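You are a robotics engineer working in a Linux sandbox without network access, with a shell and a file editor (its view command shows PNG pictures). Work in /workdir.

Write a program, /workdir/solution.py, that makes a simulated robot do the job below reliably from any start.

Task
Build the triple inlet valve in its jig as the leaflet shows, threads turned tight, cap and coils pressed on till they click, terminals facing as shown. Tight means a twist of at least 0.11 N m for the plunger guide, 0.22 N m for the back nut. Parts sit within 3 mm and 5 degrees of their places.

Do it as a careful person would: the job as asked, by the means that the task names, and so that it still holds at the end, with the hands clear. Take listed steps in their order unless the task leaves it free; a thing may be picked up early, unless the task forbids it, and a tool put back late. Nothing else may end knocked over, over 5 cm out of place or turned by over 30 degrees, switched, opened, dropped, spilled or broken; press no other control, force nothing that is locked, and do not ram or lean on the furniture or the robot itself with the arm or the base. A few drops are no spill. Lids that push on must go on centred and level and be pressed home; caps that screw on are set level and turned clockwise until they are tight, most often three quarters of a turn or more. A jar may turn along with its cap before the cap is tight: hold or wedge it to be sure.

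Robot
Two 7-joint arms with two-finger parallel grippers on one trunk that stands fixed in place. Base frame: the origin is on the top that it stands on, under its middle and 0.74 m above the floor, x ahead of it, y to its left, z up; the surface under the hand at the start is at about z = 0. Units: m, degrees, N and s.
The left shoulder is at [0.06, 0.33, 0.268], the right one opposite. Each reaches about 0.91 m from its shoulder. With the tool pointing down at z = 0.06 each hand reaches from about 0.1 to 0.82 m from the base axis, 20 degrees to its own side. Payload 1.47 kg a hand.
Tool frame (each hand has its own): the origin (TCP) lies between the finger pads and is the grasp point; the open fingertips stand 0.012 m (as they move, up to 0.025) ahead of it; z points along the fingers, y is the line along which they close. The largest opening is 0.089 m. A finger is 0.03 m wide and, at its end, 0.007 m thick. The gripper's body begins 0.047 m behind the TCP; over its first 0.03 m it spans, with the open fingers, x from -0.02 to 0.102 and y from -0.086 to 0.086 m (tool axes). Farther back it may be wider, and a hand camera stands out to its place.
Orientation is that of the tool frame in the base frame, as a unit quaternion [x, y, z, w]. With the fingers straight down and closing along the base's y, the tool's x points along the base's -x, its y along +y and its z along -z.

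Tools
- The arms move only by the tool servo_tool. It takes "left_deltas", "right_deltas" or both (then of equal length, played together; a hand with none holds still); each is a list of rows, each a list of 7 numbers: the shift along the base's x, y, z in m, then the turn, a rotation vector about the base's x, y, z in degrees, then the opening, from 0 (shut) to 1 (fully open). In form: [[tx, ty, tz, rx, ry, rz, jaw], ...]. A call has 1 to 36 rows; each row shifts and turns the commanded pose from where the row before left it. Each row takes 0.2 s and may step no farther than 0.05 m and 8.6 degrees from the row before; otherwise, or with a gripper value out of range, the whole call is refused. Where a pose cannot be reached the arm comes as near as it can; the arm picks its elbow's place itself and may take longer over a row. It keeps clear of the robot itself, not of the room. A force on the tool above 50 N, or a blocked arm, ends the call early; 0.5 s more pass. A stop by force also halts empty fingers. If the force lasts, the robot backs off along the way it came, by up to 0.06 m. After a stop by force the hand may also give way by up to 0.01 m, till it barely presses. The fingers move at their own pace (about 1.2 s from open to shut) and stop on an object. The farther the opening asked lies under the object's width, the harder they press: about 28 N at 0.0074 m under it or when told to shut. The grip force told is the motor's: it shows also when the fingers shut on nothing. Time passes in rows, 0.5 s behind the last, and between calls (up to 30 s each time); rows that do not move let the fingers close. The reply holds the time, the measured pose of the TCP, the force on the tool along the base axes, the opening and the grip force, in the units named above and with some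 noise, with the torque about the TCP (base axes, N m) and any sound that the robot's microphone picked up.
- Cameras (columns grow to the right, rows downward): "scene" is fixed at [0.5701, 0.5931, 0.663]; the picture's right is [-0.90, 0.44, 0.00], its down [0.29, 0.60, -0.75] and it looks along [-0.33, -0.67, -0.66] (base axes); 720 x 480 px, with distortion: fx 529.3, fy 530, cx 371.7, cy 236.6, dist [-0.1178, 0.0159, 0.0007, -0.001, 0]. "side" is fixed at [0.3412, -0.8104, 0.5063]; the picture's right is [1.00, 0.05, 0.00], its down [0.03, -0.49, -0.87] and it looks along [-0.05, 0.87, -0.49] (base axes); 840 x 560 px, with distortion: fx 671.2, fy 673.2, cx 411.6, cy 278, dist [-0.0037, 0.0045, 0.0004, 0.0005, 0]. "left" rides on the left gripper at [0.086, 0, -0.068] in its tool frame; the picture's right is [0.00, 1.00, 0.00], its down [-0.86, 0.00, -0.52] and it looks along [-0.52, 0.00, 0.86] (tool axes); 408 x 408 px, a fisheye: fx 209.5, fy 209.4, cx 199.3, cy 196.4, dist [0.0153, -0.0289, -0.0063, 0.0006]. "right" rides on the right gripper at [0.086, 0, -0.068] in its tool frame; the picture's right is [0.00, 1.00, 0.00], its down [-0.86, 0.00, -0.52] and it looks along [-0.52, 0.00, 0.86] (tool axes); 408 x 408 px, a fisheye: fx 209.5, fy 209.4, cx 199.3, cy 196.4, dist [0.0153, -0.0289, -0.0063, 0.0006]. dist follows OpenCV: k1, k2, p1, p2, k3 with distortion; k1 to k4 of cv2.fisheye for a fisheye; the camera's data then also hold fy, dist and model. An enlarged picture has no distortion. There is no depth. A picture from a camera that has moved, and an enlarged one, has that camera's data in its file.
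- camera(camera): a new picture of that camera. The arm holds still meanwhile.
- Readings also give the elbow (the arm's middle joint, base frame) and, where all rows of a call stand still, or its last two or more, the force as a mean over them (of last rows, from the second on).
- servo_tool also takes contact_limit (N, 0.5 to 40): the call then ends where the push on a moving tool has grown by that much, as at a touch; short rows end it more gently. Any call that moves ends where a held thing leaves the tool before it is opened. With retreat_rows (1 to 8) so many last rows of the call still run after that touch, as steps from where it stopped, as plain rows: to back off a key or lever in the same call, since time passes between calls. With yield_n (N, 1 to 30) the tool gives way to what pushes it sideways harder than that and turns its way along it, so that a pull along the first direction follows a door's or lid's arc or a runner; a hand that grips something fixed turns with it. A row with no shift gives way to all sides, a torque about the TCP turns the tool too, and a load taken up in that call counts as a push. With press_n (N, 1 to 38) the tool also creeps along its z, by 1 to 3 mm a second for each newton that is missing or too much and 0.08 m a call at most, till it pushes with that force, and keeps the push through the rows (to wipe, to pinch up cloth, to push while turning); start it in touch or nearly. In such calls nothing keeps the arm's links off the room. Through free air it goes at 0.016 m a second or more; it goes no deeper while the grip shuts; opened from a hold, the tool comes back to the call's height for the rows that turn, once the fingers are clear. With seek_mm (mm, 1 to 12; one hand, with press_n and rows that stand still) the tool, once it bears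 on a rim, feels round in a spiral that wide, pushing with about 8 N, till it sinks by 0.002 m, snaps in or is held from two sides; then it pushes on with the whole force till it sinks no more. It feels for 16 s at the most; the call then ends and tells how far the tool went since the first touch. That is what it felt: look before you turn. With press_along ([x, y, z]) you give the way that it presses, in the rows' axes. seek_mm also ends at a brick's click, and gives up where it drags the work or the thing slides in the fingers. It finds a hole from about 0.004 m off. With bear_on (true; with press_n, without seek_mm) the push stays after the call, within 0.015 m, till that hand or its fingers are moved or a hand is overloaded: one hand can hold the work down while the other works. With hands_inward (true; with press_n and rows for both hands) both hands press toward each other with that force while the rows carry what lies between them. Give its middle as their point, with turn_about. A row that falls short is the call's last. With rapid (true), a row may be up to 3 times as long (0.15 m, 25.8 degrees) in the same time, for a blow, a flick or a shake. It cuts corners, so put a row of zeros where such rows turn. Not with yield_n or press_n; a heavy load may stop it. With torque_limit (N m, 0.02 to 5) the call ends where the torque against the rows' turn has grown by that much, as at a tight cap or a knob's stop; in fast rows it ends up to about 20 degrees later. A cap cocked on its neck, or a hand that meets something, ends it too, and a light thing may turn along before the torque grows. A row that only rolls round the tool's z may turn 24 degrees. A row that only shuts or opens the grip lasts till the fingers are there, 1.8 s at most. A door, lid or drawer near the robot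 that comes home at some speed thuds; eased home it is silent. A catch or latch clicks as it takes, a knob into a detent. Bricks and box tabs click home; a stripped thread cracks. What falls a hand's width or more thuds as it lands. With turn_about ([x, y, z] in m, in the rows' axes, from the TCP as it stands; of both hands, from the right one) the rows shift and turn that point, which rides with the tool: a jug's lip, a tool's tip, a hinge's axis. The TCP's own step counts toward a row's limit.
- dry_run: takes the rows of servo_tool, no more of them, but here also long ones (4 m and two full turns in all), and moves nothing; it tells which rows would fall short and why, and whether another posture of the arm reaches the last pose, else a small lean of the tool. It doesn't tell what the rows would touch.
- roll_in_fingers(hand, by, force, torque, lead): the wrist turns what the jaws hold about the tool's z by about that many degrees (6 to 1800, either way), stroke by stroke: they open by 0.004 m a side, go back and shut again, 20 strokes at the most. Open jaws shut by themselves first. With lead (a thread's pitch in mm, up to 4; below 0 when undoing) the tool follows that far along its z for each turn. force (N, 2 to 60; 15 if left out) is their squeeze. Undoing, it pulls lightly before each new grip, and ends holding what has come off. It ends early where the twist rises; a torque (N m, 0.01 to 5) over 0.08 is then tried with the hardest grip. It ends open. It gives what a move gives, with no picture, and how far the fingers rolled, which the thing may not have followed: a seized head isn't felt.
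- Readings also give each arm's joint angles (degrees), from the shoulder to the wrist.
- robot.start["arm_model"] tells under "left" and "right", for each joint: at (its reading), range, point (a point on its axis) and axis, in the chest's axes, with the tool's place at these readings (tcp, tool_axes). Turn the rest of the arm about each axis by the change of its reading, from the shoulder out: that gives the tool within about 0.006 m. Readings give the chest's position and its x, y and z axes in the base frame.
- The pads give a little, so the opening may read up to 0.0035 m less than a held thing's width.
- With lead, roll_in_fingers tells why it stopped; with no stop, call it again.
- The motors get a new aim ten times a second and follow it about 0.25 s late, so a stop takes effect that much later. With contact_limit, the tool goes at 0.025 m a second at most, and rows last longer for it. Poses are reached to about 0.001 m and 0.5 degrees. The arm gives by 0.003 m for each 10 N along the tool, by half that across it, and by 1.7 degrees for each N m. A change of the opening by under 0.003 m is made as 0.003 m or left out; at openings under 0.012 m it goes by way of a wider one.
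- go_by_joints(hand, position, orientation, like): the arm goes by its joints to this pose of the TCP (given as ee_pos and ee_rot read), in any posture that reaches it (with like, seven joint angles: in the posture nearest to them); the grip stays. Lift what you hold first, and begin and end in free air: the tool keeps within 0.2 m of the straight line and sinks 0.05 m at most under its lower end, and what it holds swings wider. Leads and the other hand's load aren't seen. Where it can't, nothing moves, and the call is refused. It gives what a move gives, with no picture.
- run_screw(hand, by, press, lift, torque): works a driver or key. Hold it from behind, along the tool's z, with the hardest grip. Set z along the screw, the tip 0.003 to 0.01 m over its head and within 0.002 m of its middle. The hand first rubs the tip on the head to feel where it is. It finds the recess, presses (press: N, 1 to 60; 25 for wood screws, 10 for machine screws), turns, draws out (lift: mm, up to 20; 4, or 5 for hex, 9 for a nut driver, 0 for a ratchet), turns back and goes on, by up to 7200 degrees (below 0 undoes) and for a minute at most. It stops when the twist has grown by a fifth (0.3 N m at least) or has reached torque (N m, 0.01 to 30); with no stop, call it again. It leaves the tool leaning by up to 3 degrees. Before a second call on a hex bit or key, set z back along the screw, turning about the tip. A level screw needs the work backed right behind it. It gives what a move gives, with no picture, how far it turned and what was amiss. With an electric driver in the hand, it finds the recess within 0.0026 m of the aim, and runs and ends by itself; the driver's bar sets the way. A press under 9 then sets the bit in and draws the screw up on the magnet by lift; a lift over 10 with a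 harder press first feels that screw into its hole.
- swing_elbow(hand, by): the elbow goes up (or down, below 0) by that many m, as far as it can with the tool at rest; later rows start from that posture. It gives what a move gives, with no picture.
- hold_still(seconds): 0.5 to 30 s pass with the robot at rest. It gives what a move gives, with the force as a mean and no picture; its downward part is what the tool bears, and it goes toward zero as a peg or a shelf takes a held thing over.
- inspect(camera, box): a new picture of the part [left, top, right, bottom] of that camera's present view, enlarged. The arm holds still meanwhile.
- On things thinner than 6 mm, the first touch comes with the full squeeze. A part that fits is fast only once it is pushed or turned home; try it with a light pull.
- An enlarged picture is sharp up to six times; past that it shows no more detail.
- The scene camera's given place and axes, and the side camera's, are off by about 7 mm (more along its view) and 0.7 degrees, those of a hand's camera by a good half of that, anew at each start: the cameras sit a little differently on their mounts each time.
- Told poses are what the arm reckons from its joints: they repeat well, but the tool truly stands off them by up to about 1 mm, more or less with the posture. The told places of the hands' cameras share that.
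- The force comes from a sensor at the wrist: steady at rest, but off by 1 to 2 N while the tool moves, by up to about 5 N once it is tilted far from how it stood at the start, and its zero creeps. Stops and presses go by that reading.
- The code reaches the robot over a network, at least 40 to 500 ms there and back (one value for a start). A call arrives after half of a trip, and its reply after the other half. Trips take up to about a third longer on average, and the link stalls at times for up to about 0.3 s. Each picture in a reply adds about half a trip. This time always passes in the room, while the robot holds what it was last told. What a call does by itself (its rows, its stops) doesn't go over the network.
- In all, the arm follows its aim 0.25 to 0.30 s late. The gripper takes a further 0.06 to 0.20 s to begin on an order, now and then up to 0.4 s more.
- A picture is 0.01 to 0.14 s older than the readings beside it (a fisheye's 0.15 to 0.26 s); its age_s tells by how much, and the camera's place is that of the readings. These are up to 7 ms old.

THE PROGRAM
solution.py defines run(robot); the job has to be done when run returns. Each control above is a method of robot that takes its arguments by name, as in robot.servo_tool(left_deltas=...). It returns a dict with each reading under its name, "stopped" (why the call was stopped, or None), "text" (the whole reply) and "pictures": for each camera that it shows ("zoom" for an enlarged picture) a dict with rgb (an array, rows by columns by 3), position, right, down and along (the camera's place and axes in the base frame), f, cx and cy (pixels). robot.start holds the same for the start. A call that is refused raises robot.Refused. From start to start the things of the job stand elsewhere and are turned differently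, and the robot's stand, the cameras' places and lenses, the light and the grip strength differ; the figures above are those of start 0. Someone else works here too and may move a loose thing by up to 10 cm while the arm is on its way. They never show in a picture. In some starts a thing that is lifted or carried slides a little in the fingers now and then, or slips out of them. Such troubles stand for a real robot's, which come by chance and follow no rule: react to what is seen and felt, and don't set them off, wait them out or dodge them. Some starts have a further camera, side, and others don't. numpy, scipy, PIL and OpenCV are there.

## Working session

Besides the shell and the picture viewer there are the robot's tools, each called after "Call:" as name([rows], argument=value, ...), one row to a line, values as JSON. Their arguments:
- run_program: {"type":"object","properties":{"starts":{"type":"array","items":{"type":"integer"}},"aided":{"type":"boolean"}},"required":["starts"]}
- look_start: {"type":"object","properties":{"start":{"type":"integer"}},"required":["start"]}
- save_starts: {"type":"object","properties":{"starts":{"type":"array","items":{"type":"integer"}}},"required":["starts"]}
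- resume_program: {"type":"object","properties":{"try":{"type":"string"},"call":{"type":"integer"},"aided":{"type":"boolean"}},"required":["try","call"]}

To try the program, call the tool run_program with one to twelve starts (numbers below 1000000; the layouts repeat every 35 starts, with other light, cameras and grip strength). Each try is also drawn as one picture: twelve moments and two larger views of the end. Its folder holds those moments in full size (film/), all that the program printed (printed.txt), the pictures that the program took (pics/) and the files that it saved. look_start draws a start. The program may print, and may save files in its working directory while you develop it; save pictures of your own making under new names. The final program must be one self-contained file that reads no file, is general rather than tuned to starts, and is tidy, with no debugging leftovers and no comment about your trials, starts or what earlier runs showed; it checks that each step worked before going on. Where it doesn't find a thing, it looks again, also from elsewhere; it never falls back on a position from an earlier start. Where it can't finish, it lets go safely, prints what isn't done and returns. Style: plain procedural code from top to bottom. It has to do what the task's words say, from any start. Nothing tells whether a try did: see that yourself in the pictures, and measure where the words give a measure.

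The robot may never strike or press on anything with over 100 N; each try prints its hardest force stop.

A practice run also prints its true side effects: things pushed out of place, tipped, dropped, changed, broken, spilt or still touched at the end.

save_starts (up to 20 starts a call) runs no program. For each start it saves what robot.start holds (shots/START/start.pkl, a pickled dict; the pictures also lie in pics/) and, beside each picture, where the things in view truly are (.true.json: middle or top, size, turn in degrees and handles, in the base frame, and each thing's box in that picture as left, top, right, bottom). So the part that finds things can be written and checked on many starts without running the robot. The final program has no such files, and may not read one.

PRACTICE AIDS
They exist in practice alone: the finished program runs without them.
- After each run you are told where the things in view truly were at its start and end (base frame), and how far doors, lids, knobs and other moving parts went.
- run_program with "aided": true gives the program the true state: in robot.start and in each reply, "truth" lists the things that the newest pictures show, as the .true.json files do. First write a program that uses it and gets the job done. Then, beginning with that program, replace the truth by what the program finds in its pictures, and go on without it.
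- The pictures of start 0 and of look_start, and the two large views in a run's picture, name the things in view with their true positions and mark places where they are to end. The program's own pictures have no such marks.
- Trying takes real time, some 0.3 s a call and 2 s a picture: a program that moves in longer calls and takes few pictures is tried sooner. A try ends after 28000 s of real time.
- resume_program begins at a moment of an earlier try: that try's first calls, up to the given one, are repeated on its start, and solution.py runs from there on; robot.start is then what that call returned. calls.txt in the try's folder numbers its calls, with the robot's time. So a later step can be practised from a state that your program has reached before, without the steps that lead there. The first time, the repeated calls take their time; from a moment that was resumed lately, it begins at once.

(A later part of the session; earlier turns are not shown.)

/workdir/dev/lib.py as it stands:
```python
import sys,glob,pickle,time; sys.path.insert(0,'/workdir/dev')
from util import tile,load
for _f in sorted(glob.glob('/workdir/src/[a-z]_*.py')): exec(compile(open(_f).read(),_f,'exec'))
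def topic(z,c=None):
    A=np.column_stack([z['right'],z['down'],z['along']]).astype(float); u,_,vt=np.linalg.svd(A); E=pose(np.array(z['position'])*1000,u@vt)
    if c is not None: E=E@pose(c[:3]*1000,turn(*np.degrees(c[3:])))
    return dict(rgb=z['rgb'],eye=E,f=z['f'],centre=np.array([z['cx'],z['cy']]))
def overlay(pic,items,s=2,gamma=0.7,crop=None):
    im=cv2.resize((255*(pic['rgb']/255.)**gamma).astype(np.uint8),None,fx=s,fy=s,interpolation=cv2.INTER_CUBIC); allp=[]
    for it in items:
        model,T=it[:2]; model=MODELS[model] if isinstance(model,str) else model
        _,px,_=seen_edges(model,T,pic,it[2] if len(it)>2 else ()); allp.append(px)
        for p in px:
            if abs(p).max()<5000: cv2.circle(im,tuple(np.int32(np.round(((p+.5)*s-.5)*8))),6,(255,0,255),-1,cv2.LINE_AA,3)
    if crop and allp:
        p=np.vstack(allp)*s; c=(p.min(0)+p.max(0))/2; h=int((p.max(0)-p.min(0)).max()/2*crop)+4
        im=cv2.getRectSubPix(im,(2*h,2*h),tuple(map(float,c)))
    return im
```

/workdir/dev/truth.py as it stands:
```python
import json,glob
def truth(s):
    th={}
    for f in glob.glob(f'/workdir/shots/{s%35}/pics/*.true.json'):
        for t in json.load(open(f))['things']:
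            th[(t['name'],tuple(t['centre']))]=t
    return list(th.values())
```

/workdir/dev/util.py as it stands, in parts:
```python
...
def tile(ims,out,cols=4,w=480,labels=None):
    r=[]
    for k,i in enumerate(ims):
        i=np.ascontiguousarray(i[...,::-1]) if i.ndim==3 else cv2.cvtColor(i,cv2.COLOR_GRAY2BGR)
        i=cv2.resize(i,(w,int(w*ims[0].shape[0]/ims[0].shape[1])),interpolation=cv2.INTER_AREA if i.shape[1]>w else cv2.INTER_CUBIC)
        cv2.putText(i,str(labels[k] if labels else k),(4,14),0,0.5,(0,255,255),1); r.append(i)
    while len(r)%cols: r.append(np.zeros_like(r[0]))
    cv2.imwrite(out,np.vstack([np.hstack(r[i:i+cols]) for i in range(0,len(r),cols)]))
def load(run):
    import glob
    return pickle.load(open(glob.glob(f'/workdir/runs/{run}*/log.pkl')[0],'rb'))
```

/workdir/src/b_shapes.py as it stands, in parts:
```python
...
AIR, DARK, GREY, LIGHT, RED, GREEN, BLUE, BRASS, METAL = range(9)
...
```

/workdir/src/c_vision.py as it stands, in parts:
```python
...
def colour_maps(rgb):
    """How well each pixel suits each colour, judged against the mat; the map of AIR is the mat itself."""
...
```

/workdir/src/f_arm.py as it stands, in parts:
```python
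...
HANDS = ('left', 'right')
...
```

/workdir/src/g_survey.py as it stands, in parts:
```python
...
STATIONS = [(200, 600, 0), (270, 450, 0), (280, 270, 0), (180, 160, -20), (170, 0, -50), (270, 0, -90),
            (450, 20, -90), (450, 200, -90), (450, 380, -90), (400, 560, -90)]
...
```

Call:
run_program(starts=[0,12,17,27,33,9], aided=true)

```text
start 0: the program ran to its end; ended at 217 s after 203 calls; force stops 0; side effects: none; picture: runs/013_start0/film.png
truly, at the start (base frame, m): triple valve body middle [0.227, 0.007, 0.031], turned 85.0 degrees; valve diaphragm middle [0.184, 0.13, 0.007], turned 35.0 degrees; valve plunger middle [0.166, 0.18, 0.015], turned 13.0 degrees; valve diaphragm middle [0.337, 0.123, 0.007], turned 153.0 degrees; valve plunger middle [0.395, 0.151, 0.015], turned 31.0 degrees; valve diaphragm middle [0.437, 0.106, 0.007], turned 100.0 degrees; valve plunger middle [0.33, -0.216, 0.015], turned -111.0 degrees; valve bracket middle [0.329, -0.311, 0.005], turned 62.0 degrees; flow limiter middle [0.436, -0.276, 0.006], turned -42.0 degrees; basket filter middle [0.297, -0.185, 0.012], turned -65.0 degrees; plunger guide middle [0.273, 0.284, 0.015], turned -157.0 degrees; valve coil middle [0.424, -0.207, 0.013], turned 31.0 degrees; plunger guide middle [0.107, 0.234, 0.015], turned -2.0 degrees; valve coil middle [0.117, 0.053, 0.013], turned -148.0 degrees; plunger guide middle [0.397, 0.26, 0.015], turned 114.0 degrees; valve coil middle [0.092, -0.048, 0.013], turned 93.0 degrees
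truly, at the end (base frame, m): triple valve body middle [0.227, 0.007, 0.031], turned 85.0 degrees; valve diaphragm middle [0.184, 0.13, 0.007], turned 35.0 degrees; valve plunger middle [0.166, 0.18, 0.015], turned 13.0 degrees; valve diaphragm middle [0.337, 0.123, 0.007], turned 153.0 degrees; valve plunger middle [0.395, 0.151, 0.015], turned 31.0 degrees; valve diaphragm middle [0.437, 0.106, 0.007], turned 100.0 degrees; valve plunger middle [0.33, -0.216, 0.015], turned -111.0 degrees; valve bracket middle [0.329, -0.311, 0.005], turned 62.0 degrees; flow limiter middle [0.436, -0.276, 0.006], turned -42.0 degrees; basket filter middle [0.297, -0.185, 0.012], turned -65.0 degrees; plunger guide middle [0.273, 0.284, 0.015], turned -157.0 degrees; valve coil middle [0.424, -0.207, 0.013], turned 31.0 degrees; plunger guide middle [0.107, 0.234, 0.015], turned -2.0 degrees; valve coil middle [0.117, 0.053, 0.013], turned -148.0 degrees; plunger guide middle [0.397, 0.26, 0.015], turned 114.0 degrees; valve coil middle [0.092, -0.048, 0.013], turned 93.0 degrees
right 0.17 [-1.42 -2.8   7.28] [ 0.   -0.04 -0.2 ] [354.06 -49.68   0.45] -0.08
left 0.18 [-3.87  0.66  0.61] [-0.26  0.06  0.08] [ 3.537e+02 -5.068e+01 -9.000e-02] -0.13

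start 12: the program ran to its end; ended at 225 s after 204 calls; force stops 0; side effects: none; picture: runs/013_start12/film.png
truly, at the start (base frame, m): triple valve body middle [0.222, -0.247, 0.031], turned 59.0 degrees; valve diaphragm middle [0.372, 0.026, 0.007], turned -35.0 degrees; valve plunger middle [0.187, -0.105, 0.015], turned -135.0 degrees; valve diaphragm middle [0.366, 0.109, 0.007], turned -95.0 degrees; valve diaphragm middle [0.073, -0.21, 0.007], turned -161.0 degrees; valve plunger middle [0.299, -0.106, 0.004], turned 92.0 degrees; valve bracket middle [0.446, -0.344, 0.005], turned -137.0 degrees; flow limiter middle [0.201, -0.534, 0.006], turned 111.0 degrees; basket filter middle [0.258, -0.359, 0.012], turned 117.0 degrees; plunger guide middle [0.224, 0.218, 0.015], turned -78.0 degrees; valve coil middle [0.153, -0.546, 0.013], turned 8.0 degrees; plunger guide middle [0.131, -0.031, 0.015], turned -6.0 degrees; valve coil middle [0.356, -0.46, 0.013], turned -151.0 degrees; plunger guide middle [0.266, -0.039, 0.015], turned 9.0 degrees; valve coil middle [0.206, -0.38, 0.013], turned -79.0 degrees; back nut middle [0.478, -0.251, 0.005], turned 92.0 degrees
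truly, at the end (base frame, m): triple valve body middle [0.222, -0.247, 0.031], turned 59.0 degrees; valve diaphragm middle [0.372, 0.026, 0.007], turned -35.0 degrees; valve plunger middle [0.187, -0.105, 0.015], turned -135.0 degrees; valve diaphragm middle [0.366, 0.109, 0.007], turned -95.0 degrees; valve plunger middle [0.134, 0.158, 0.015], turned 171.0 degrees; valve diaphragm middle [0.073, -0.21, 0.007], turned -161.0 degrees; valve plunger middle [0.299, -0.106, 0.004], turned 92.0 degrees; valve bracket middle [0.446, -0.344, 0.005], turned -137.0 degrees; flow limiter middle [0.201, -0.534, 0.006], turned 111.0 degrees; basket filter middle [0.258, -0.359, 0.012], turned 117.0 degrees; plunger guide middle [0.224, 0.218, 0.015], turned -78.0 degrees; valve coil middle [0.153, -0.546, 0.013], turned 8.0 degrees; plunger guide middle [0.131, -0.031, 0.015], turned -6.0 degrees; valve coil middle [0.356, -0.46, 0.013], turned -151.0 degrees; plunger guide middle [0.266, -0.039, 0.015], turned 9.0 degrees; valve coil middle [0.206, -0.38, 0.013], turned -79.0 degrees
right 0.171 [ 0.67 -0.08  7.57] [ 0.08  0.15 -0.05] [ 355.7  -149.52    1.07] 0.2
left 0.186 [-1.41 -3.05  2.59] [-0.1  -0.27  0.37] [ 355.55 -148.63    0.41] -0.11

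start 17: the program crashed; ended at 12 s after 4 calls; force stops 1, the hardest at 50 N; side effects: none; picture: runs/013_start17/film.png
truly, at the start (base frame, m): triple valve body middle [0.46, 0.068, 0.031], turned -116.0 degrees; valve diaphragm middle [0.266, 0.124, 0.007], turned 5.0 degrees; valve plunger middle [0.395, 0.285, 0.015], turned 105.0 degrees; valve diaphragm middle [0.35, 0.338, 0.007], turned 81.0 degrees; valve plunger middle [0.493, 0.183, 0.015], turned -52.0 degrees; valve diaphragm middle [0.545, 0.134, 0.007], turned 70.0 degrees; valve plunger middle [0.328, -0.142, 0.015], turned 168.0 degrees; valve bracket middle [-0.016, 0.117, 0.005], turned -5.0 degrees; flow limiter middle [0.225, -0.205, 0.006], turned -154.0 degrees; basket filter middle [0.285, -0.271, 0.012], turned -141.0 degrees; plunger guide middle [0.609, 0.21, 0.015], turned 31.0 degrees; valve coil middle [0.157, -0.349, 0.013], turned 135.0 degrees; plunger guide middle [0.103, 0.179, 0.015], turned 141.0 degrees; valve coil middle [0.023, -0.101, 0.013], turned -144.0 degrees; plunger guide middle [0.436, 0.351, 0.015], turned 59.0 degrees; valve coil middle [-0.087, -0.14, 0.013], turned -10.0 degrees
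truly, at the end (base frame, m): triple valve body middle [0.46, 0.068, 0.031], turned -116.0 degrees; valve diaphragm middle [0.266, 0.124, 0.007], turned 5.0 degrees; valve plunger middle [0.395, 0.285, 0.015], turned 105.0 degrees; valve diaphragm middle [0.35, 0.338, 0.007], turned 81.0 degrees; valve plunger middle [0.493, 0.183, 0.015], turned -52.0 degrees; valve diaphragm middle [0.545, 0.134, 0.007], turned 70.0 degrees; valve plunger middle [0.328, -0.142, 0.015], turned 168.0 degrees; valve bracket middle [-0.016, 0.117, 0.005], turned -5.0 degrees; flow limiter middle [0.225, -0.205, 0.006], turned -154.0 degrees; basket filter middle [0.285, -0.271, 0.012], turned -141.0 degrees; plunger guide middle [0.609, 0.21, 0.015], turned 31.0 degrees; valve coil middle [0.157, -0.349, 0.013], turned 135.0 degrees; plunger guide middle [0.103, 0.179, 0.015], turned 141.0 degrees; valve coil middle [0.023, -0.101, 0.013], turned -144.0 degrees; plunger guide middle [0.436, 0.351, 0.015], turned 59.0 degrees; valve coil middle [-0.087, -0.14, 0.013], turned -10.0 degrees
Traceback (most recent call last):
  File "solution.py", line 883, in run
    park(hand)
    ~~~~^^^^^^
  File "solution.py", line 778, in park
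    travel(hand, spot, rest=0)
    ~~~~~~^^^^^^^^^^^^^^^^^^^^
  File "solution.py", line 772, in travel
    raise Setback('the %s hand did not arrive: %s' % (hand, reply['stopped'] or 'it fell short'))
<run_path>.Setback: the right hand did not arrive: stopped in row 19 (right hand): the force on the tool passed its limit at 50 N (the readings are from after the stop); the commanded pose is now the measured one

start 27: the program ran to its end; ended at 265 s after 205 calls; force stops 0; side effects: none; picture: runs/013_start27/film.png
truly, at the start (base frame, m): triple valve body middle [0.183, 0.165, 0.031], turned -14.0 degrees; valve diaphragm middle [0.09, 0.463, 0.007], turned 148.0 degrees; valve plunger middle [0.324, 0.194, 0.021], turned 176.0 degrees; valve diaphragm middle [0.416, 0.48, 0.007], turned 49.0 degrees; valve plunger middle [0.397, 0.232, 0.015], turned 44.0 degrees; valve diaphragm middle [0.345, 0.016, 0.007], turned 17.0 degrees; valve plunger middle [0.343, 0.17, 0.021], turned -92.0 degrees; valve bracket middle [0.2, -0.016, 0.005], turned -158.0 degrees; flow limiter middle [0.311, -0.026, 0.006], turned 54.0 degrees; basket filter middle [0.401, -0.004, 0.012], turned -76.0 degrees; plunger guide middle [0.395, 0.372, 0.015], turned -175.0 degrees; valve coil middle [0.298, -0.202, 0.013], turned -168.0 degrees; plunger guide middle [0.379, 0.554, 0.015], turned -87.0 degrees; valve coil middle [0.112, -0.059, 0.013], turned 15.0 degrees; plunger guide middle [0.164, 0.301, 0.015], turned 77.0 degrees; valve coil middle [0.119, 0.028, 0.013], turned 9.0 degrees
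truly, at the end (base frame, m): triple valve body middle [0.183, 0.165, 0.031], turned -14.0 degrees; valve diaphragm middle [0.09, 0.463, 0.007], turned 148.0 degrees; valve plunger middle [0.324, 0.194, 0.021], turned 176.0 degrees; valve diaphragm middle [0.416, 0.48, 0.007], turned 49.0 degrees; valve plunger middle [0.397, 0.232, 0.015], turned 44.0 degrees; valve diaphragm middle [0.345, 0.016, 0.007], turned 17.0 degrees; valve plunger middle [0.343, 0.17, 0.021], turned -92.0 degrees; valve bracket middle [0.2, -0.016, 0.005], turned -158.0 degrees; flow limiter middle [0.311, -0.026, 0.006], turned 54.0 degrees; basket filter middle [0.401, -0.004, 0.012], turned -76.0 degrees; plunger guide middle [0.395, 0.372, 0.015], turned -175.0 degrees; valve coil middle [0.298, -0.202, 0.013], turned -168.0 degrees; plunger guide middle [0.379, 0.554, 0.015], turned -87.0 degrees; valve coil middle [0.112, -0.059, 0.013], turned 15.0 degrees; plunger guide middle [0.164, 0.301, 0.015], turned 77.0 degrees; valve coil middle [0.119, 0.028, 0.013], turned 9.0 degrees
right 0.182 [  2.88  -3.62 -10.06] [ 0.07  0.   -0.3 ] [305.31 149.73   1.28] 0.22
left 0.199 [ 1.25  1.36 -3.04] [-0.19  0.11  0.99] [306.69 150.32  -0.48] -0.33

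start 33: the program ran to its end; ended at 198 s after 199 calls; force stops 0; side effects: none; picture: runs/013_start33/film.png
truly, at the start (base frame, m): triple valve body middle [0.001, 0.511, 0.031], turned 74.0 degrees; valve diaphragm middle [0.172, 0.292, 0.007], turned 50.0 degrees; valve plunger middle [0.399, 0.451, 0.015], turned 79.0 degrees; valve diaphragm middle [0.145, 0.194, 0.007], turned 5.0 degrees; valve plunger middle [0.115, 0.508, 0.015], turned -176.0 degrees; valve diaphragm middle [0.317, 0.176, 0.007], turned 144.0 degrees; valve plunger middle [0.373, 0.661, 0.015], turned 124.0 degrees; valve bracket middle [0.326, -0.094, 0.005], turned -97.0 degrees; flow limiter middle [0.253, 0.04, 0.006], turned -175.0 degrees; basket filter middle [0.06, 0.246, 0.012], turned -15.0 degrees; plunger guide middle [0.331, 0.516, 0.015], turned -112.0 degrees; valve coil middle [0.141, -0.086, 0.013], turned 86.0 degrees; plunger guide middle [0.112, 0.642, 0.015], turned 174.0 degrees; valve coil middle [0.223, 0.297, 0.013], turned -157.0 degrees; plunger guide middle [0.388, 0.61, 0.015], turned -70.0 degrees; valve coil middle [0.366, 0.004, 0.013], turned 116.0 degrees
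truly, at the end (base frame, m): triple valve body middle [0.001, 0.511, 0.031], turned 74.0 degrees; valve diaphragm middle [0.172, 0.292, 0.007], turned 50.0 degrees; valve plunger middle [0.399, 0.451, 0.015], turned 79.0 degrees; valve diaphragm middle [0.145, 0.194, 0.007], turned 5.0 degrees; valve plunger middle [0.115, 0.508, 0.015], turned -176.0 degrees; valve diaphragm middle [0.317, 0.176, 0.007], turned 144.0 degrees; valve plunger middle [0.373, 0.661, 0.015], turned 124.0 degrees; valve bracket middle [0.326, -0.094, 0.005], turned -97.0 degrees; flow limiter middle [0.253, 0.04, 0.006], turned -175.0 degrees; basket filter middle [0.06, 0.246, 0.012], turned -15.0 degrees; plunger guide middle [0.331, 0.516, 0.015], turned -112.0 degrees; valve coil middle [0.141, -0.086, 0.013], turned 86.0 degrees; plunger guide middle [0.112, 0.642, 0.015], turned 174.0 degrees; valve coil middle [0.223, 0.297, 0.013], turned -157.0 degrees; plunger guide middle [0.388, 0.61, 0.015], turned -70.0 degrees; valve coil middle [0.366, 0.004, 0.013], turned 116.0 degrees
right 0.158 [ 0.3   1.39 -4.96] [ 0.02  0.43 -0.21] [304.77 300.67   0.8 ] 0.24
left 0.216 [-2.86  1.58  3.17] [-0.27 -0.09 -0.24] [3.0498e+02 3.0165e+02 1.0000e-01] 0.17

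start 9: the program ran to its end; ended at 177 s after 204 calls; force stops 0; side effects: none; picture: runs/013_start9/film.png
truly, at the start (base frame, m): triple valve body middle [0.14, -0.02, 0.031], turned 76.0 degrees; valve diaphragm middle [0.336, 0.255, 0.007], turned -109.0 degrees; valve plunger middle [0.206, 0.448, 0.015], turned -173.0 degrees; valve diaphragm middle [0.18, 0.164, 0.007], turned 27.0 degrees; valve plunger middle [0.419, 0.046, 0.021], turned 113.0 degrees; valve diaphragm middle [0.45, 0.328, 0.007], turned -120.0 degrees; valve plunger middle [0.066, 0.244, 0.015], turned 29.0 degrees; valve bracket middle [0.243, -0.236, 0.005], turned 99.0 degrees; flow limiter middle [0.351, -0.12, 0.006], turned 137.0 degrees; basket filter middle [0.265, 0.198, 0.012], turned 178.0 degrees; plunger guide middle [0.428, 0.457, 0.015], turned -54.0 degrees; valve coil middle [0.527, -0.161, 0.013], turned 141.0 degrees; plunger guide middle [0.129, 0.104, 0.015], turned -45.0 degrees; valve coil middle [0.211, -0.134, 0.013], turned -82.0 degrees; plunger guide middle [0.186, 0.236, 0.015], turned -62.0 degrees; valve coil middle [0.256, 0.097, 0.013], turned -11.0 degrees
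truly, at the end (base frame, m): triple valve body middle [0.14, -0.02, 0.031], turned 76.0 degrees; valve diaphragm middle [0.336, 0.255, 0.007], turned -109.0 degrees; valve plunger middle [0.206, 0.448, 0.015], turned -173.0 degrees; valve diaphragm middle [0.18, 0.164, 0.007], turned 27.0 degrees; valve plunger middle [0.419, 0.046, 0.021], turned 113.0 degrees; valve diaphragm middle [0.45, 0.328, 0.007], turned -120.0 degrees; valve plunger middle [0.066, 0.244, 0.015], turned 29.0 degrees; valve bracket middle [0.243, -0.236, 0.005], turned 99.0 degrees; flow limiter middle [0.351, -0.12, 0.006], turned 137.0 degrees; basket filter middle [0.265, 0.198, 0.012], turned 178.0 degrees; plunger guide middle [0.428, 0.457, 0.015], turned -54.0 degrees; valve coil middle [0.527, -0.161, 0.013], turned 141.0 degrees; plunger guide middle [0.129, 0.104, 0.015], turned -45.0 degrees; valve coil middle [0.211, -0.134, 0.013], turned -82.0 degrees; plunger guide middle [0.186, 0.236, 0.015], turned -62.0 degrees; valve coil middle [0.256, 0.097, 0.013], turned -11.0 degrees
right 0.194 [-2.01  0.4   0.01] [ 0.02  0.36 -0.57] [354.23  99.44   1.09] 0.56
left 0.228 [ 0.31  6.29 -7.19] [-0.14 -0.09 -0.42] [ 3.544e+02  9.867e+01 -1.400e-01] 0.27
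```

View /workdir/runs/013_start17/film.png

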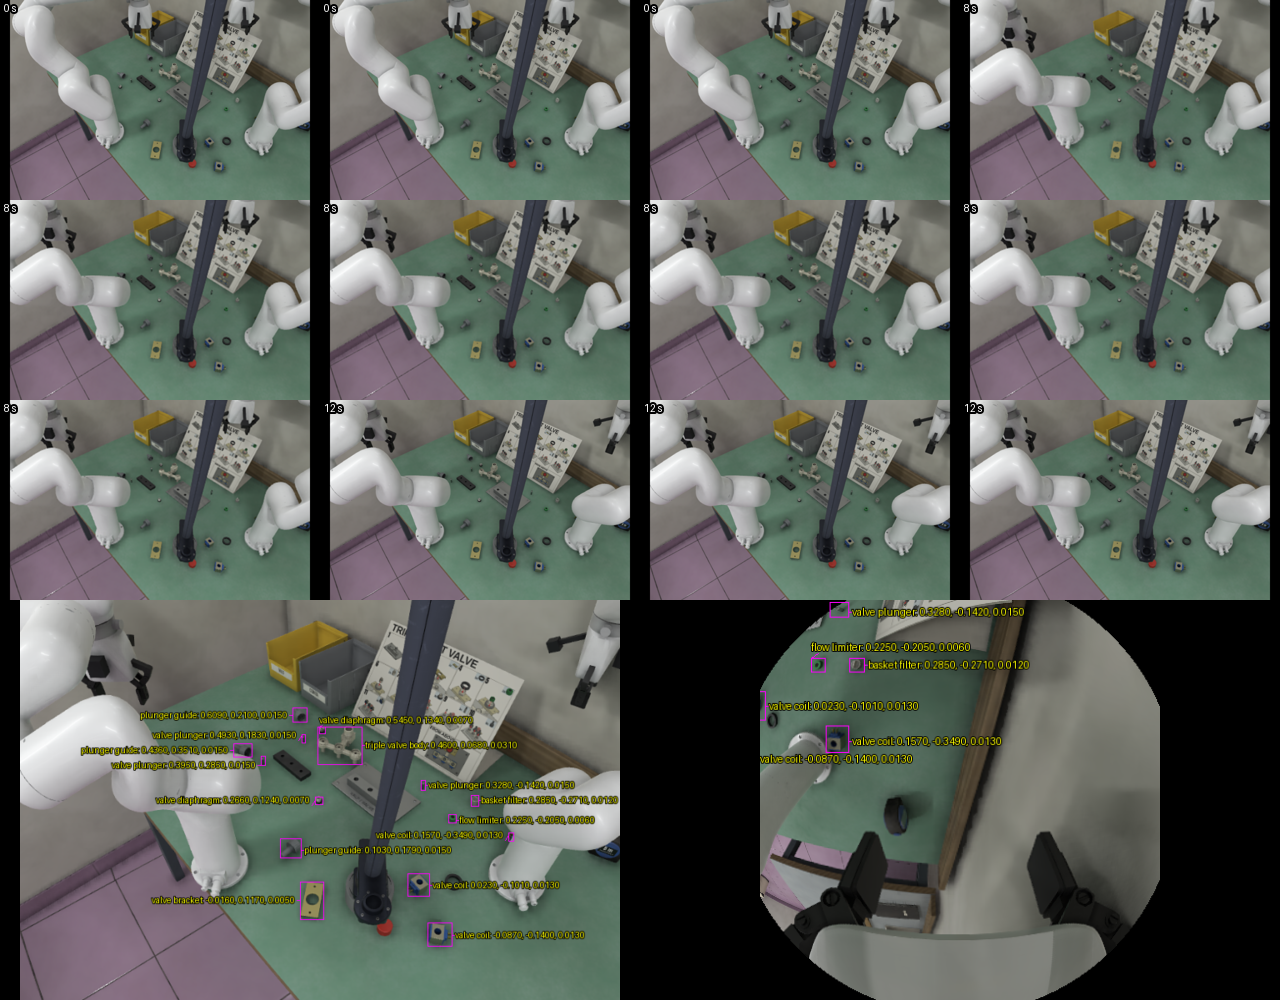

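```bash
cd /workdir; cat runs/013_start17/calls.txt | cut -c1-400; ls shots/17/pics; cat dev/sheet.py dev/util.py
```

```text
1 1.1 s servo_tool
2 2.1 s servo_tool
3 7.9 s servo_tool
4 12.3 s servo_tool
000_left.json
000_left.png
000_left.true.json
000_right.json
000_right.png
000_right.true.json
000_scene.json
000_scene.png
000_scene.true.json
000_side.json
000_side.png
000_side.true.json
import sys,cv2,numpy as np
def sheet(paths,out,cols=3,w=None):
    ims=[cv2.imread(p) for p in paths]
    ims=[i if i is not None else np.zeros((480,720,3),np.uint8) for i in ims]
    if w is None: w=ims[0].shape[1]
    h=int(ims[0].shape[0]*w/ims[0].shape[1])
    ims=[cv2.resize(i,(w,h),interpolation=cv2.INTER_AREA if i.shape[1]>w else cv2.INTER_CUBIC) for i in ims]
    for i,p in zip(ims,paths): cv2.putText(i,'/'.join(p.split('/')[-3:])[-34:],(4,14),0,0.45,(0,255,255),1)
    while len(ims)%cols: ims.append(np.zeros_like(ims[0]))
    cv2.imwrite(out,np.vstack([np.hstack(ims[i:i+cols]) for i in range(0,len(ims),cols)]))
if __name__=='__main__':
    sheet(sys.argv[4:],sys.argv[1],int(sys.argv[2]),int(sys.argv[3]))
import pickle,cv2,numpy as np
def tile(ims,out,cols=4,w=480,labels=None):
    r=[]
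    for k,i in enumerate(ims):
        i=np.ascontiguousarray(i[...,::-1]) if i.ndim==3 else cv2.cvtColor(i,cv2.COLOR_GRAY2BGR)
        i=cv2.resize(i,(w,int(w*ims[0].shape[0]/ims[0].shape[1])),interpolation=cv2.INTER_AREA if i.shape[1]>w else cv2.INTER_CUBIC)
        cv2.putText(i,str(labels[k] if labels else k),(4,14),0,0.5,(0,255,255),1); r.append(i)
    while len(r)%cols: r.append(np.zeros_like(r[0]))
    cv2.imwrite(out,np.vstack([np.hstack(r[i:i+cols]) for i in range(0,len(r),cols)]))
def load(run):
    import glob
    return pickle.load(open(glob.glob(f'/workdir/runs/{run}*/log.pkl')[0],'rb'))
```

```bash
cd /workdir; cat dev/rect.py | head -50; python3 - <<'E'
import pickle
s=pickle.load(open('shots/17/start.pkl','rb'))
print(s.keys())
for k,p in s['pictures'].items(): print(k,{a:(b if a!='rgb' else b.shape) for a,b in p.items()})
E
```

```text
import sys; sys.path.insert(0,'/workdir/dev')
from util import *
def rect(z,O,ex,ey,xr,yr,s,c=None,step=5):
    xs=np.arange(xr[0],xr[1],1/s); ys=np.arange(yr[1],yr[0],-1/s); X,Y=np.meshgrid(xs,ys)
    P=np.array(O)+X[...,None]*np.array(ex)+Y[...,None]*np.array(ey)
    A=np.column_stack([z['right'],z['down'],z['along']]).astype(float); p=np.array(z['position'])*1000
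    if c is not None:
        from scipy.spatial.transform import Rotation as Rot
        p=p+A@c[:3]*1000; A=A@Rot.from_rotvec(c[3:]).as_matrix()
    q=(P-p)@A
    im=cv2.remap(z['rgb'],(q[...,0]/q[...,2]*z['f']+z['cx']).astype(np.float32),(q[...,1]/q[...,2]*z['f']+z['cy']).astype(np.float32),cv2.INTER_CUBIC)
    im=np.ascontiguousarray((255*(im/255.)**0.65).astype(np.uint8)[...,::-1])
    for x in range(int(np.ceil(xr[0]/step))*step,int(xr[1]),step):
        cv2.putText(im,str(x),(int((x-xr[0])*s)-6,10),0,0.35,(0,255,255))
        for y in range(int(np.ceil(yr[0]/step))*step,int(yr[1]),step):
            cv2.circle(im,(int(round((x-xr[0])*s)),int(round((yr[1]-y)*s))),1,(0,0,255),-1); cv2.putText(im,str(y),(0,int((yr[1]-y)*s)+4),0,0.35,(0,255,255))
    return im
def grid(ims,out,cols):
    h=max(i.shape[0] for i in ims); w=max(i.shape[1] for i in ims); r=[np.pad(i,((0,h-i.shape[0]+3),(0,w-i.shape[1]+3),(0,0))) for i in ims]
    while len(r)%cols: r.append(r[0]*0)
    cv2.imwrite(out,np.vstack([np.hstack(r[i:i+cols]) for i in range(0,len(r),cols)]))
if __name__=='__main__':
    L={z['tag']:z for z in load('012')}; ims=[]
    for t,s in (('dia0',10),('plu1',10),('gui0',10),('coil0',10),('fil1',10),('bra1',10)):
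        z=L[t]; p,R=z['tcp']; ex=R[:,0] if t[-1]=='0' else R[:,1]; ex=ex*np.sign(ex[0])
        ims.append(rect(z,p*1000+R[:,2]*25,ex,-R[:,2],(-28,38),(-24,26),s))
    grid(ims,'dev/a.png',3)
    ims=[]
    for t in ('body0','body1'):
        z=L[t]; p,R=z['tcp']; ex=R[:,0] if t[-1]=='0' else R[:,1]; ex=ex*np.sign(ex[0])
        ims.append(rect(z,p*1000+R[:,2]*25,ex,-R[:,2],(-30,90) if t[-1]=='0' else (-60,60),(-50,35),8))
    grid(ims,'dev/b.png',2)
dict_keys(['stopped', 'text', 'time', 'left_ee_pos', 'left_ee_rot', 'left_contact_force', 'left_torque', 'left_gripper_width', 'left_gripper_force', 'left_joint angles', 'left_elbow', 'right_ee_pos', 'right_ee_rot', 'right_contact_force', 'right_torque', 'right_gripper_width', 'right_gripper_force', 'right_joint angles', 'right_elbow', 'chest position', 'chest axes', 'pictures', 'arm_model'])
scene {'position': array([-0.4864,  0.0644,  0.8302]), 'right': array([ 0.0539, -0.9985,  0.    ]), 'down': array([-0.7352, -0.0397, -0.6766]), 'along': array([ 0.6757,  0.0365, -0.7363]), 'f': 536.7, 'cx': 371.7, 'cy': 236.6, 'fy': 537.4, 'dist': array([-0.1178,  0.0159,  0.0007, -0.001 ,  0.    ]), 'model': 'radial', 'age_s': 0.098, 'rgb': (480, 720, 3)}
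right {'position': array([ 0.3245, -0.2119,  0.3952]), 'right': array([-0.0016,  1.    ,  0.002 ]), 'down': array([8.553e-01, 4.000e-04, 5.182e-01]), 'along': array([ 0.5182,  0.0025, -0.8553]), 'f': 209.5, 'cx': 199.3, 'cy': 196.4, 'fy': 209.4, 'dist': array([ 0.0153, -0.0289, -0.0063,  0.0006]), 'model': 'fisheye', 'age_s': 0.177, 'rgb': (408, 408, 3)}
left {'position': array([0.3247, 0.2125, 0.352 ]), 'right': array([-6.e-04,  1.e+00,  2.e-03]), 'down': array([ 8.556e-01, -5.000e-04,  5.176e-01]), 'along': array([ 0.5176,  0.002 , -0.8556]), 'f': 209.5, 'cx': 199.3, 'cy': 196.4, 'fy': 209.4, 'dist': array([ 0.0153, -0.0289, -0.0063,  0.0006]), 'model': 'fisheye', 'age_s': 0.197, 'rgb': (408, 408, 3)}
side {'position': array([-1.0065, -0.1738,  0.5624]), 'right': array([ 0.2148, -0.9766,  0.    ]), 'down': array([-0.3362, -0.074 , -0.9389]), 'along': array([ 0.9169,  0.2017, -0.3443]), 'f': 754.3, 'cx': 411.6, 'cy': 278.0, 'fy': 756.5, 'dist': array([-0.0037,  0.0045,  0.0004,  0.0005,  0.    ]), 'model': 'radial', 'age_s': 0.067, 'rgb': (560, 840, 3)}
```

```bash
cd /workdir; cat > dev/topview.py <<'E'
exec(open('/workdir/dev/lib.py').read())
from truth import truth
def proj(p,P):
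    A=np.column_stack([p['right'],p['down'],p['along']]); q=(P-1000*np.array(p['position']))@A
    z=np.maximum(q[...,2],1e-3); x,y=q[...,0]/z,q[...,1]/z; d=p['dist']
    if p['model']=='fisheye':
        r=np.hypot(q[...,0],q[...,1]); a=np.arctan2(r,q[...,2]); t=a*(1+sum(k*a**(2*n+2) for n,k in enumerate(d)))
        u,v=q[...,0]/(r+1e-9)*t,q[...,1]/(r+1e-9)*t; ok=a<1.15
    else:
        r2=x*x+y*y; k=1+d[0]*r2+d[1]*r2*r2; u,v=x*k,y*k; ok=(q[...,2]>0)&(r2<1.2)
    u,v=u*p['f']+p['cx'],v*p['fy']+p['cy']; h,w=p['rgb'].shape[:2]
    return u,v,ok&(u>=0)&(u<w)&(v>=0)&(v<h)
if __name__=='__main__':
  ims=[];lab=[]
  for s in range(35):
    st=pickle.load(open(f'/workdir/shots/{s}/start.pkl','rb'))
    X,Y=np.meshgrid(np.arange(1000,-400,-6.),np.arange(960,-960,-6.),indexing='ij'); P=np.stack([X,Y,0*X],-1)
    out=np.zeros(X.shape+(3,),np.uint8); best=np.zeros(X.shape)
    for k in ('side','scene','left','right'):
        if k not in st['pictures']: continue
        p=st['pictures'][k]; u,v,ok=proj(p,P)
        im=cv2.remap(p['rgb'],np.float32(u),np.float32(v),cv2.INTER_LINEAR)
        m=cv2.remap(colour_maps(p['rgb'])[AIR],np.float32(u),np.float32(v),cv2.INTER_LINEAR)
        sc=ok*(1+(m>0.5)*2+(k in HANDS)*0.5)
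        out[sc>best]=im[sc>best]; best=np.maximum(best,sc)
    out=np.ascontiguousarray((255*(out/255.)**0.7).astype(np.uint8))
    f=lambda x,y:(int((960-y)/6),int((1000-x)/6))
    for t in truth(s): cv2.circle(out,f(*np.array(t['centre'][:2])*1000),2,(255,255,0),-1)
    for sd in (1,-1):
        cv2.circle(out,f(60,330*sd),8,(255,0,0),1)
        for x,y,h in STATIONS: cv2.circle(out,f(x,y*sd),1,(255,0,255),-1)
    ims.append(out);lab.append(s)
  tile(ims[:20],'/workdir/dev/a.png',5,320,lab[:20]); tile(ims[20:],'/workdir/dev/b.png',5,320,lab[20:])
E
python3 dev/topview.py
```

```text
(no output)
```

View /workdir/dev/a.png

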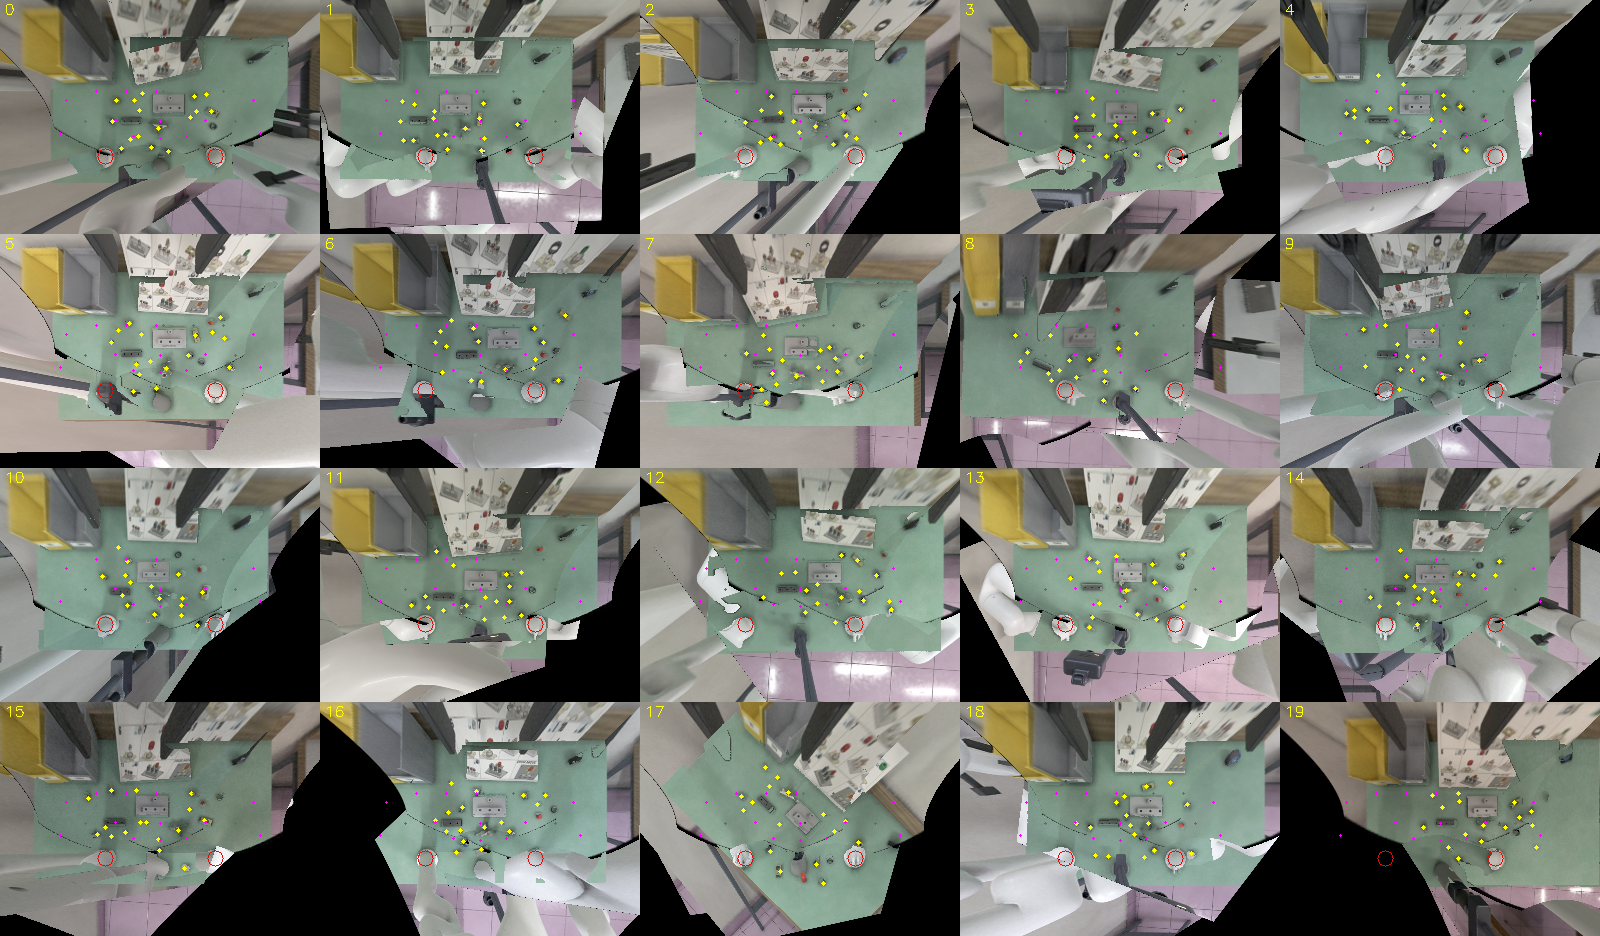

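View /workdir/dev/b.png

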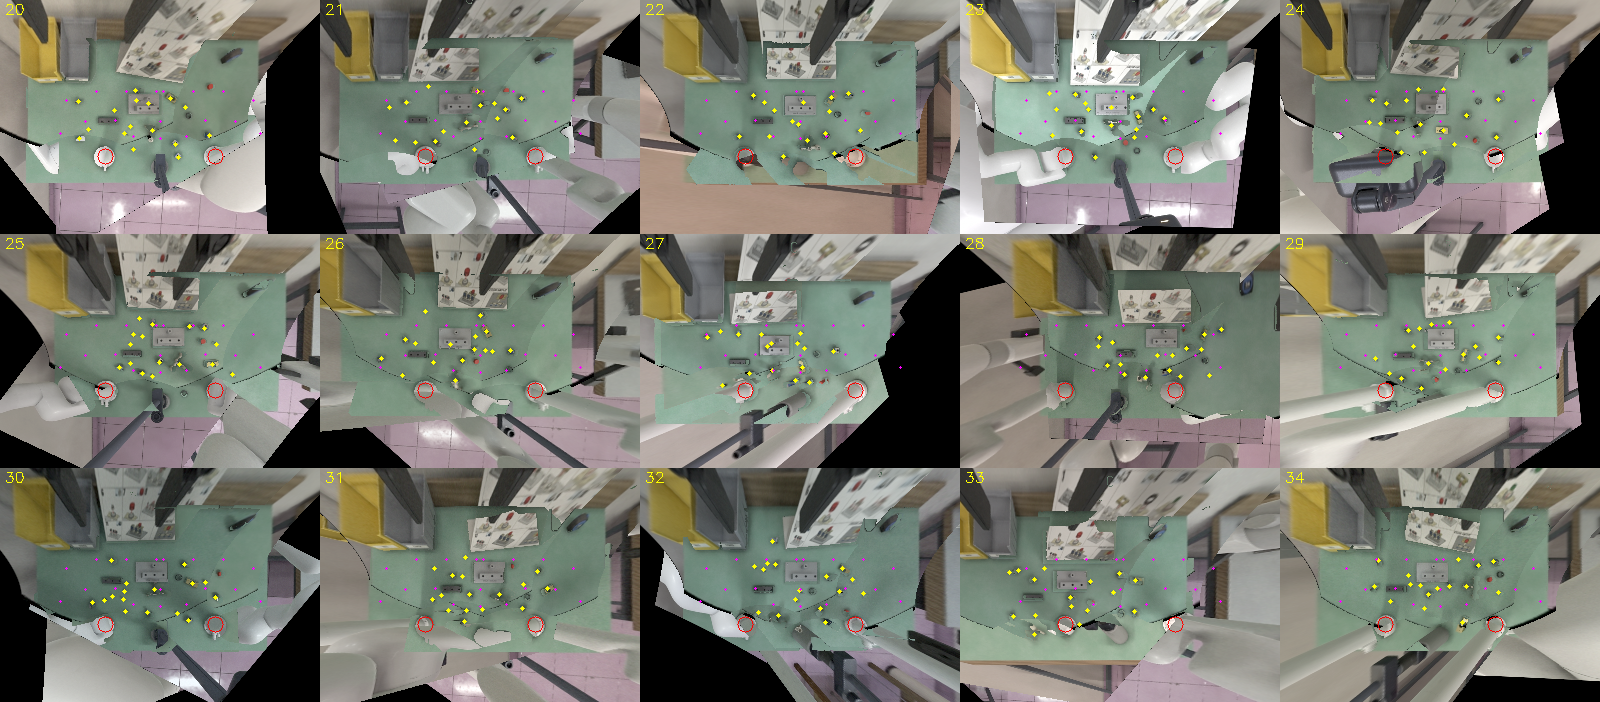

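```bash
cd /workdir; python3 dev/sheet.py dev/a.png 3 560 shots/19/pics/000_scene.png shots/28/pics/000_scene.png shots/28/pics/000_side.png shots/33/pics/000_scene.png shots/8/pics/000_scene.png shots/17/pics/000_side.png; python3 - <<'E'
import pickle,numpy as np
for s in range(35):
    t=pickle.load(open(f'/workdir/shots/{s}/start.pkl','rb'))
    print(s,[list(np.round(np.array(t[k])*1000).astype(int).tolist()) for k in ('left_ee_pos','right_ee_pos','left_elbow','right_elbow')],np.round(t['pictures']['scene']['position'],2),'side' in t['pictures'] and np.round(t['pictures']['side']['position'],2))
E
```

```text
0 [[384, 79, 309], [410, -213, 272], [48, 342, 565], [71, -472, 529]] [0.57 0.59 0.66] [ 0.34 -0.81  0.51]
1 [[370, 277, 355], [390, -34, 328], [31, 512, 502], [70, -318, 565]] [0.57 0.84 1.13] [0.13 0.12 1.08]
2 [[548, 81, 269], [402, -229, 319], [181, 298, 538], [62, -483, 524]] [-0.12 -0.39  0.91] [ 0.61 -0.8   0.47]
3 [[409, 279, 337], [381, -91, 346], [38, 479, 525], [46, -353, 564]] [ 0.4  -0.83  0.67] [-0.12 -0.11  1.08]
4 [[401, 500, 261], [456, 82, 276], [62, 245, 553], [163, -230, 529]] [ 0.41 -0.94  0.79] [-0.03  0.03  1.04]
5 [[462, 32, 334], [375, -271, 305], [121, 288, 556], [32, -519, 496]] [0.35 0.64 0.78] [-0.23 -0.9   0.36]
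6 [[462, 22, 302], [424, -497, 334], [127, 286, 555], [73, -255, 556]] [0.42 0.59 0.83] [-0.04 -1.06  0.38]
7 [[378, 104, 328], [365, -141, 353], [37, 361, 563], [35, -408, 554]] [ 0.25 -1.08  0.86] [-0.13 -1.58  0.63]
8 [[68, 730, 343], [460, 51, 274], [57, 304, 565], [154, -247, 538]] [0.64 1.01 0.64] [0.08 0.29 1.1 ]
9 [[368, 132, 346], [358, -159, 352], [42, 404, 556], [35, -432, 546]] [0.49 0.71 0.81] [ 0.29 -0.77  0.46]
10 [[355, 166, 330], [430, -171, 278], [27, 437, 544], [88, -425, 549]] [-0.22 -0.39  0.78] [ 0.64 -0.68  0.36]
11 [[384, 80, 327], [391, -248, 334], [52, 349, 565], [50, -495, 516]] [ 0.25 -0.79  0.7 ] [-0.11  0.01  1.09]
12 [[458, -62, 259], [384, -513, 324], [159, 241, 534], [48, -250, 554]] [ 0.64 -0.7   0.81] [0.07 0.06 1.08]
13 [[382, 86, 295], [366, -283, 354], [50, 354, 565], [34, -524, 492]] [0.47 0.68 0.73] [-0.08 -0.19  1.47]
14 [[390, 249, 329], [377, -108, 294], [-9, 397, 550], [39, -368, 563]] [0.66 0.53 0.86] [-0.13 -0.2   1.08]
15 [[411, 212, 278], [406, -223, 314], [20, 380, 559], [66, -478, 526]] [-0.13 -0.4   0.91] [ 0.11 -0.82  0.51]
16 [[462, -30, 247], [387, -413, 332], [155, 262, 542], [18, -204, 534]] [0.67 0.32 0.82] [0.1  0.71 0.47]
17 [[411, 212, 284], [411, -212, 326], [56, 448, 541], [99, -495, 512]] [-0.49  0.06  0.83] [-1.01 -0.17  0.56]
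18 [[461, 33, 225], [446, -495, 326], [129, 286, 554], [77, -280, 561]] [ 0.28 -0.89  0.68] [-0.08  0.05  1.06]
19 [[463, -4, 322], [69, -731, 314], [139, 273, 549], [59, -303, 564]] [-0.02  0.23  0.92] [0.63 0.48 0.32]
20 [[456, 470, 339], [462, -16, 313], [74, 282, 561], [130, -283, 554]] [0.14 0.77 0.88] [0.03 0.07 1.13]
21 [[362, 546, 355], [463, 3, 337], [33, 277, 560], [139, -273, 549]] [0.58 0.63 0.9 ] [-0.01  0.02  1.09]
22 [[363, 148, 353], [403, -228, 295], [36, 418, 551], [64, -486, 522]] [0.53 0.68 0.7 ] [-0.3  -1.59  0.46]
23 [[406, 323, 271], [459, -66, 254], [45, 545, 473], [107, -299, 560]] [ 0.24 -0.67  0.74] [-0.01  0.08  1.1 ]
24 [[478, 457, 250], [389, -50, 330], [102, 262, 555], [61, -325, 566]] [ 0.45 -0.96  0.97] [-0.15 -0.1   1.06]
25 [[374, 115, 300], [413, -209, 317], [48, 390, 559], [73, -466, 532]] [0.66 0.47 0.75] [ 0.02 -0.26  1.04]
26 [[415, 205, 293], [356, -163, 319], [24, 377, 560], [27, -434, 545]] [0.48 0.92 0.7 ] [ 0.09 -0.66  0.48]
27 [[432, 474, 263], [462, 12, 320], [40, 314, 565], [142, -270, 548]] [-0.09 -0.26  0.92] [ 0.56 -1.    0.41]
28 [[460, -58, 252], [186, -710, 280], [158, 242, 535], [51, -307, 565]] [ 0.65 -0.8   0.8 ] [ 0.02 -0.21  1.1 ]
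29 [[449, 115, 286], [356, -162, 340], [76, 323, 565], [31, -436, 545]] [ 0.15 -0.76  0.64] [ 0.43 -1.57  0.58]
30 [[391, 248, 323], [446, -124, 275], [32, 474, 527], [76, -332, 565]] [ 0.32 -0.62  0.8 ] [-0.05  0.19  1.03]
31 [[439, 147, 273], [403, -228, 285], [63, 343, 565], [64, -487, 521]] [0.3  0.68 0.65] [ 0.16 -0.92  0.47]
32 [[410, 217, 253], [362, -149, 334], [71, 475, 528], [33, -419, 551]] [-0.17  0.27  0.91] [0.62 0.7  0.35]
33 [[360, 530, 334], [388, 54, 328], [24, 268, 557], [112, -271, 555]] [0.26 1.06 0.68] [-0.5  -0.46  0.33]
34 [[378, 106, 341], [355, -167, 324], [37, 362, 563], [24, -435, 544]] [0.08 0.72 0.7 ] [ 0.6  -0.8   0.33]
```

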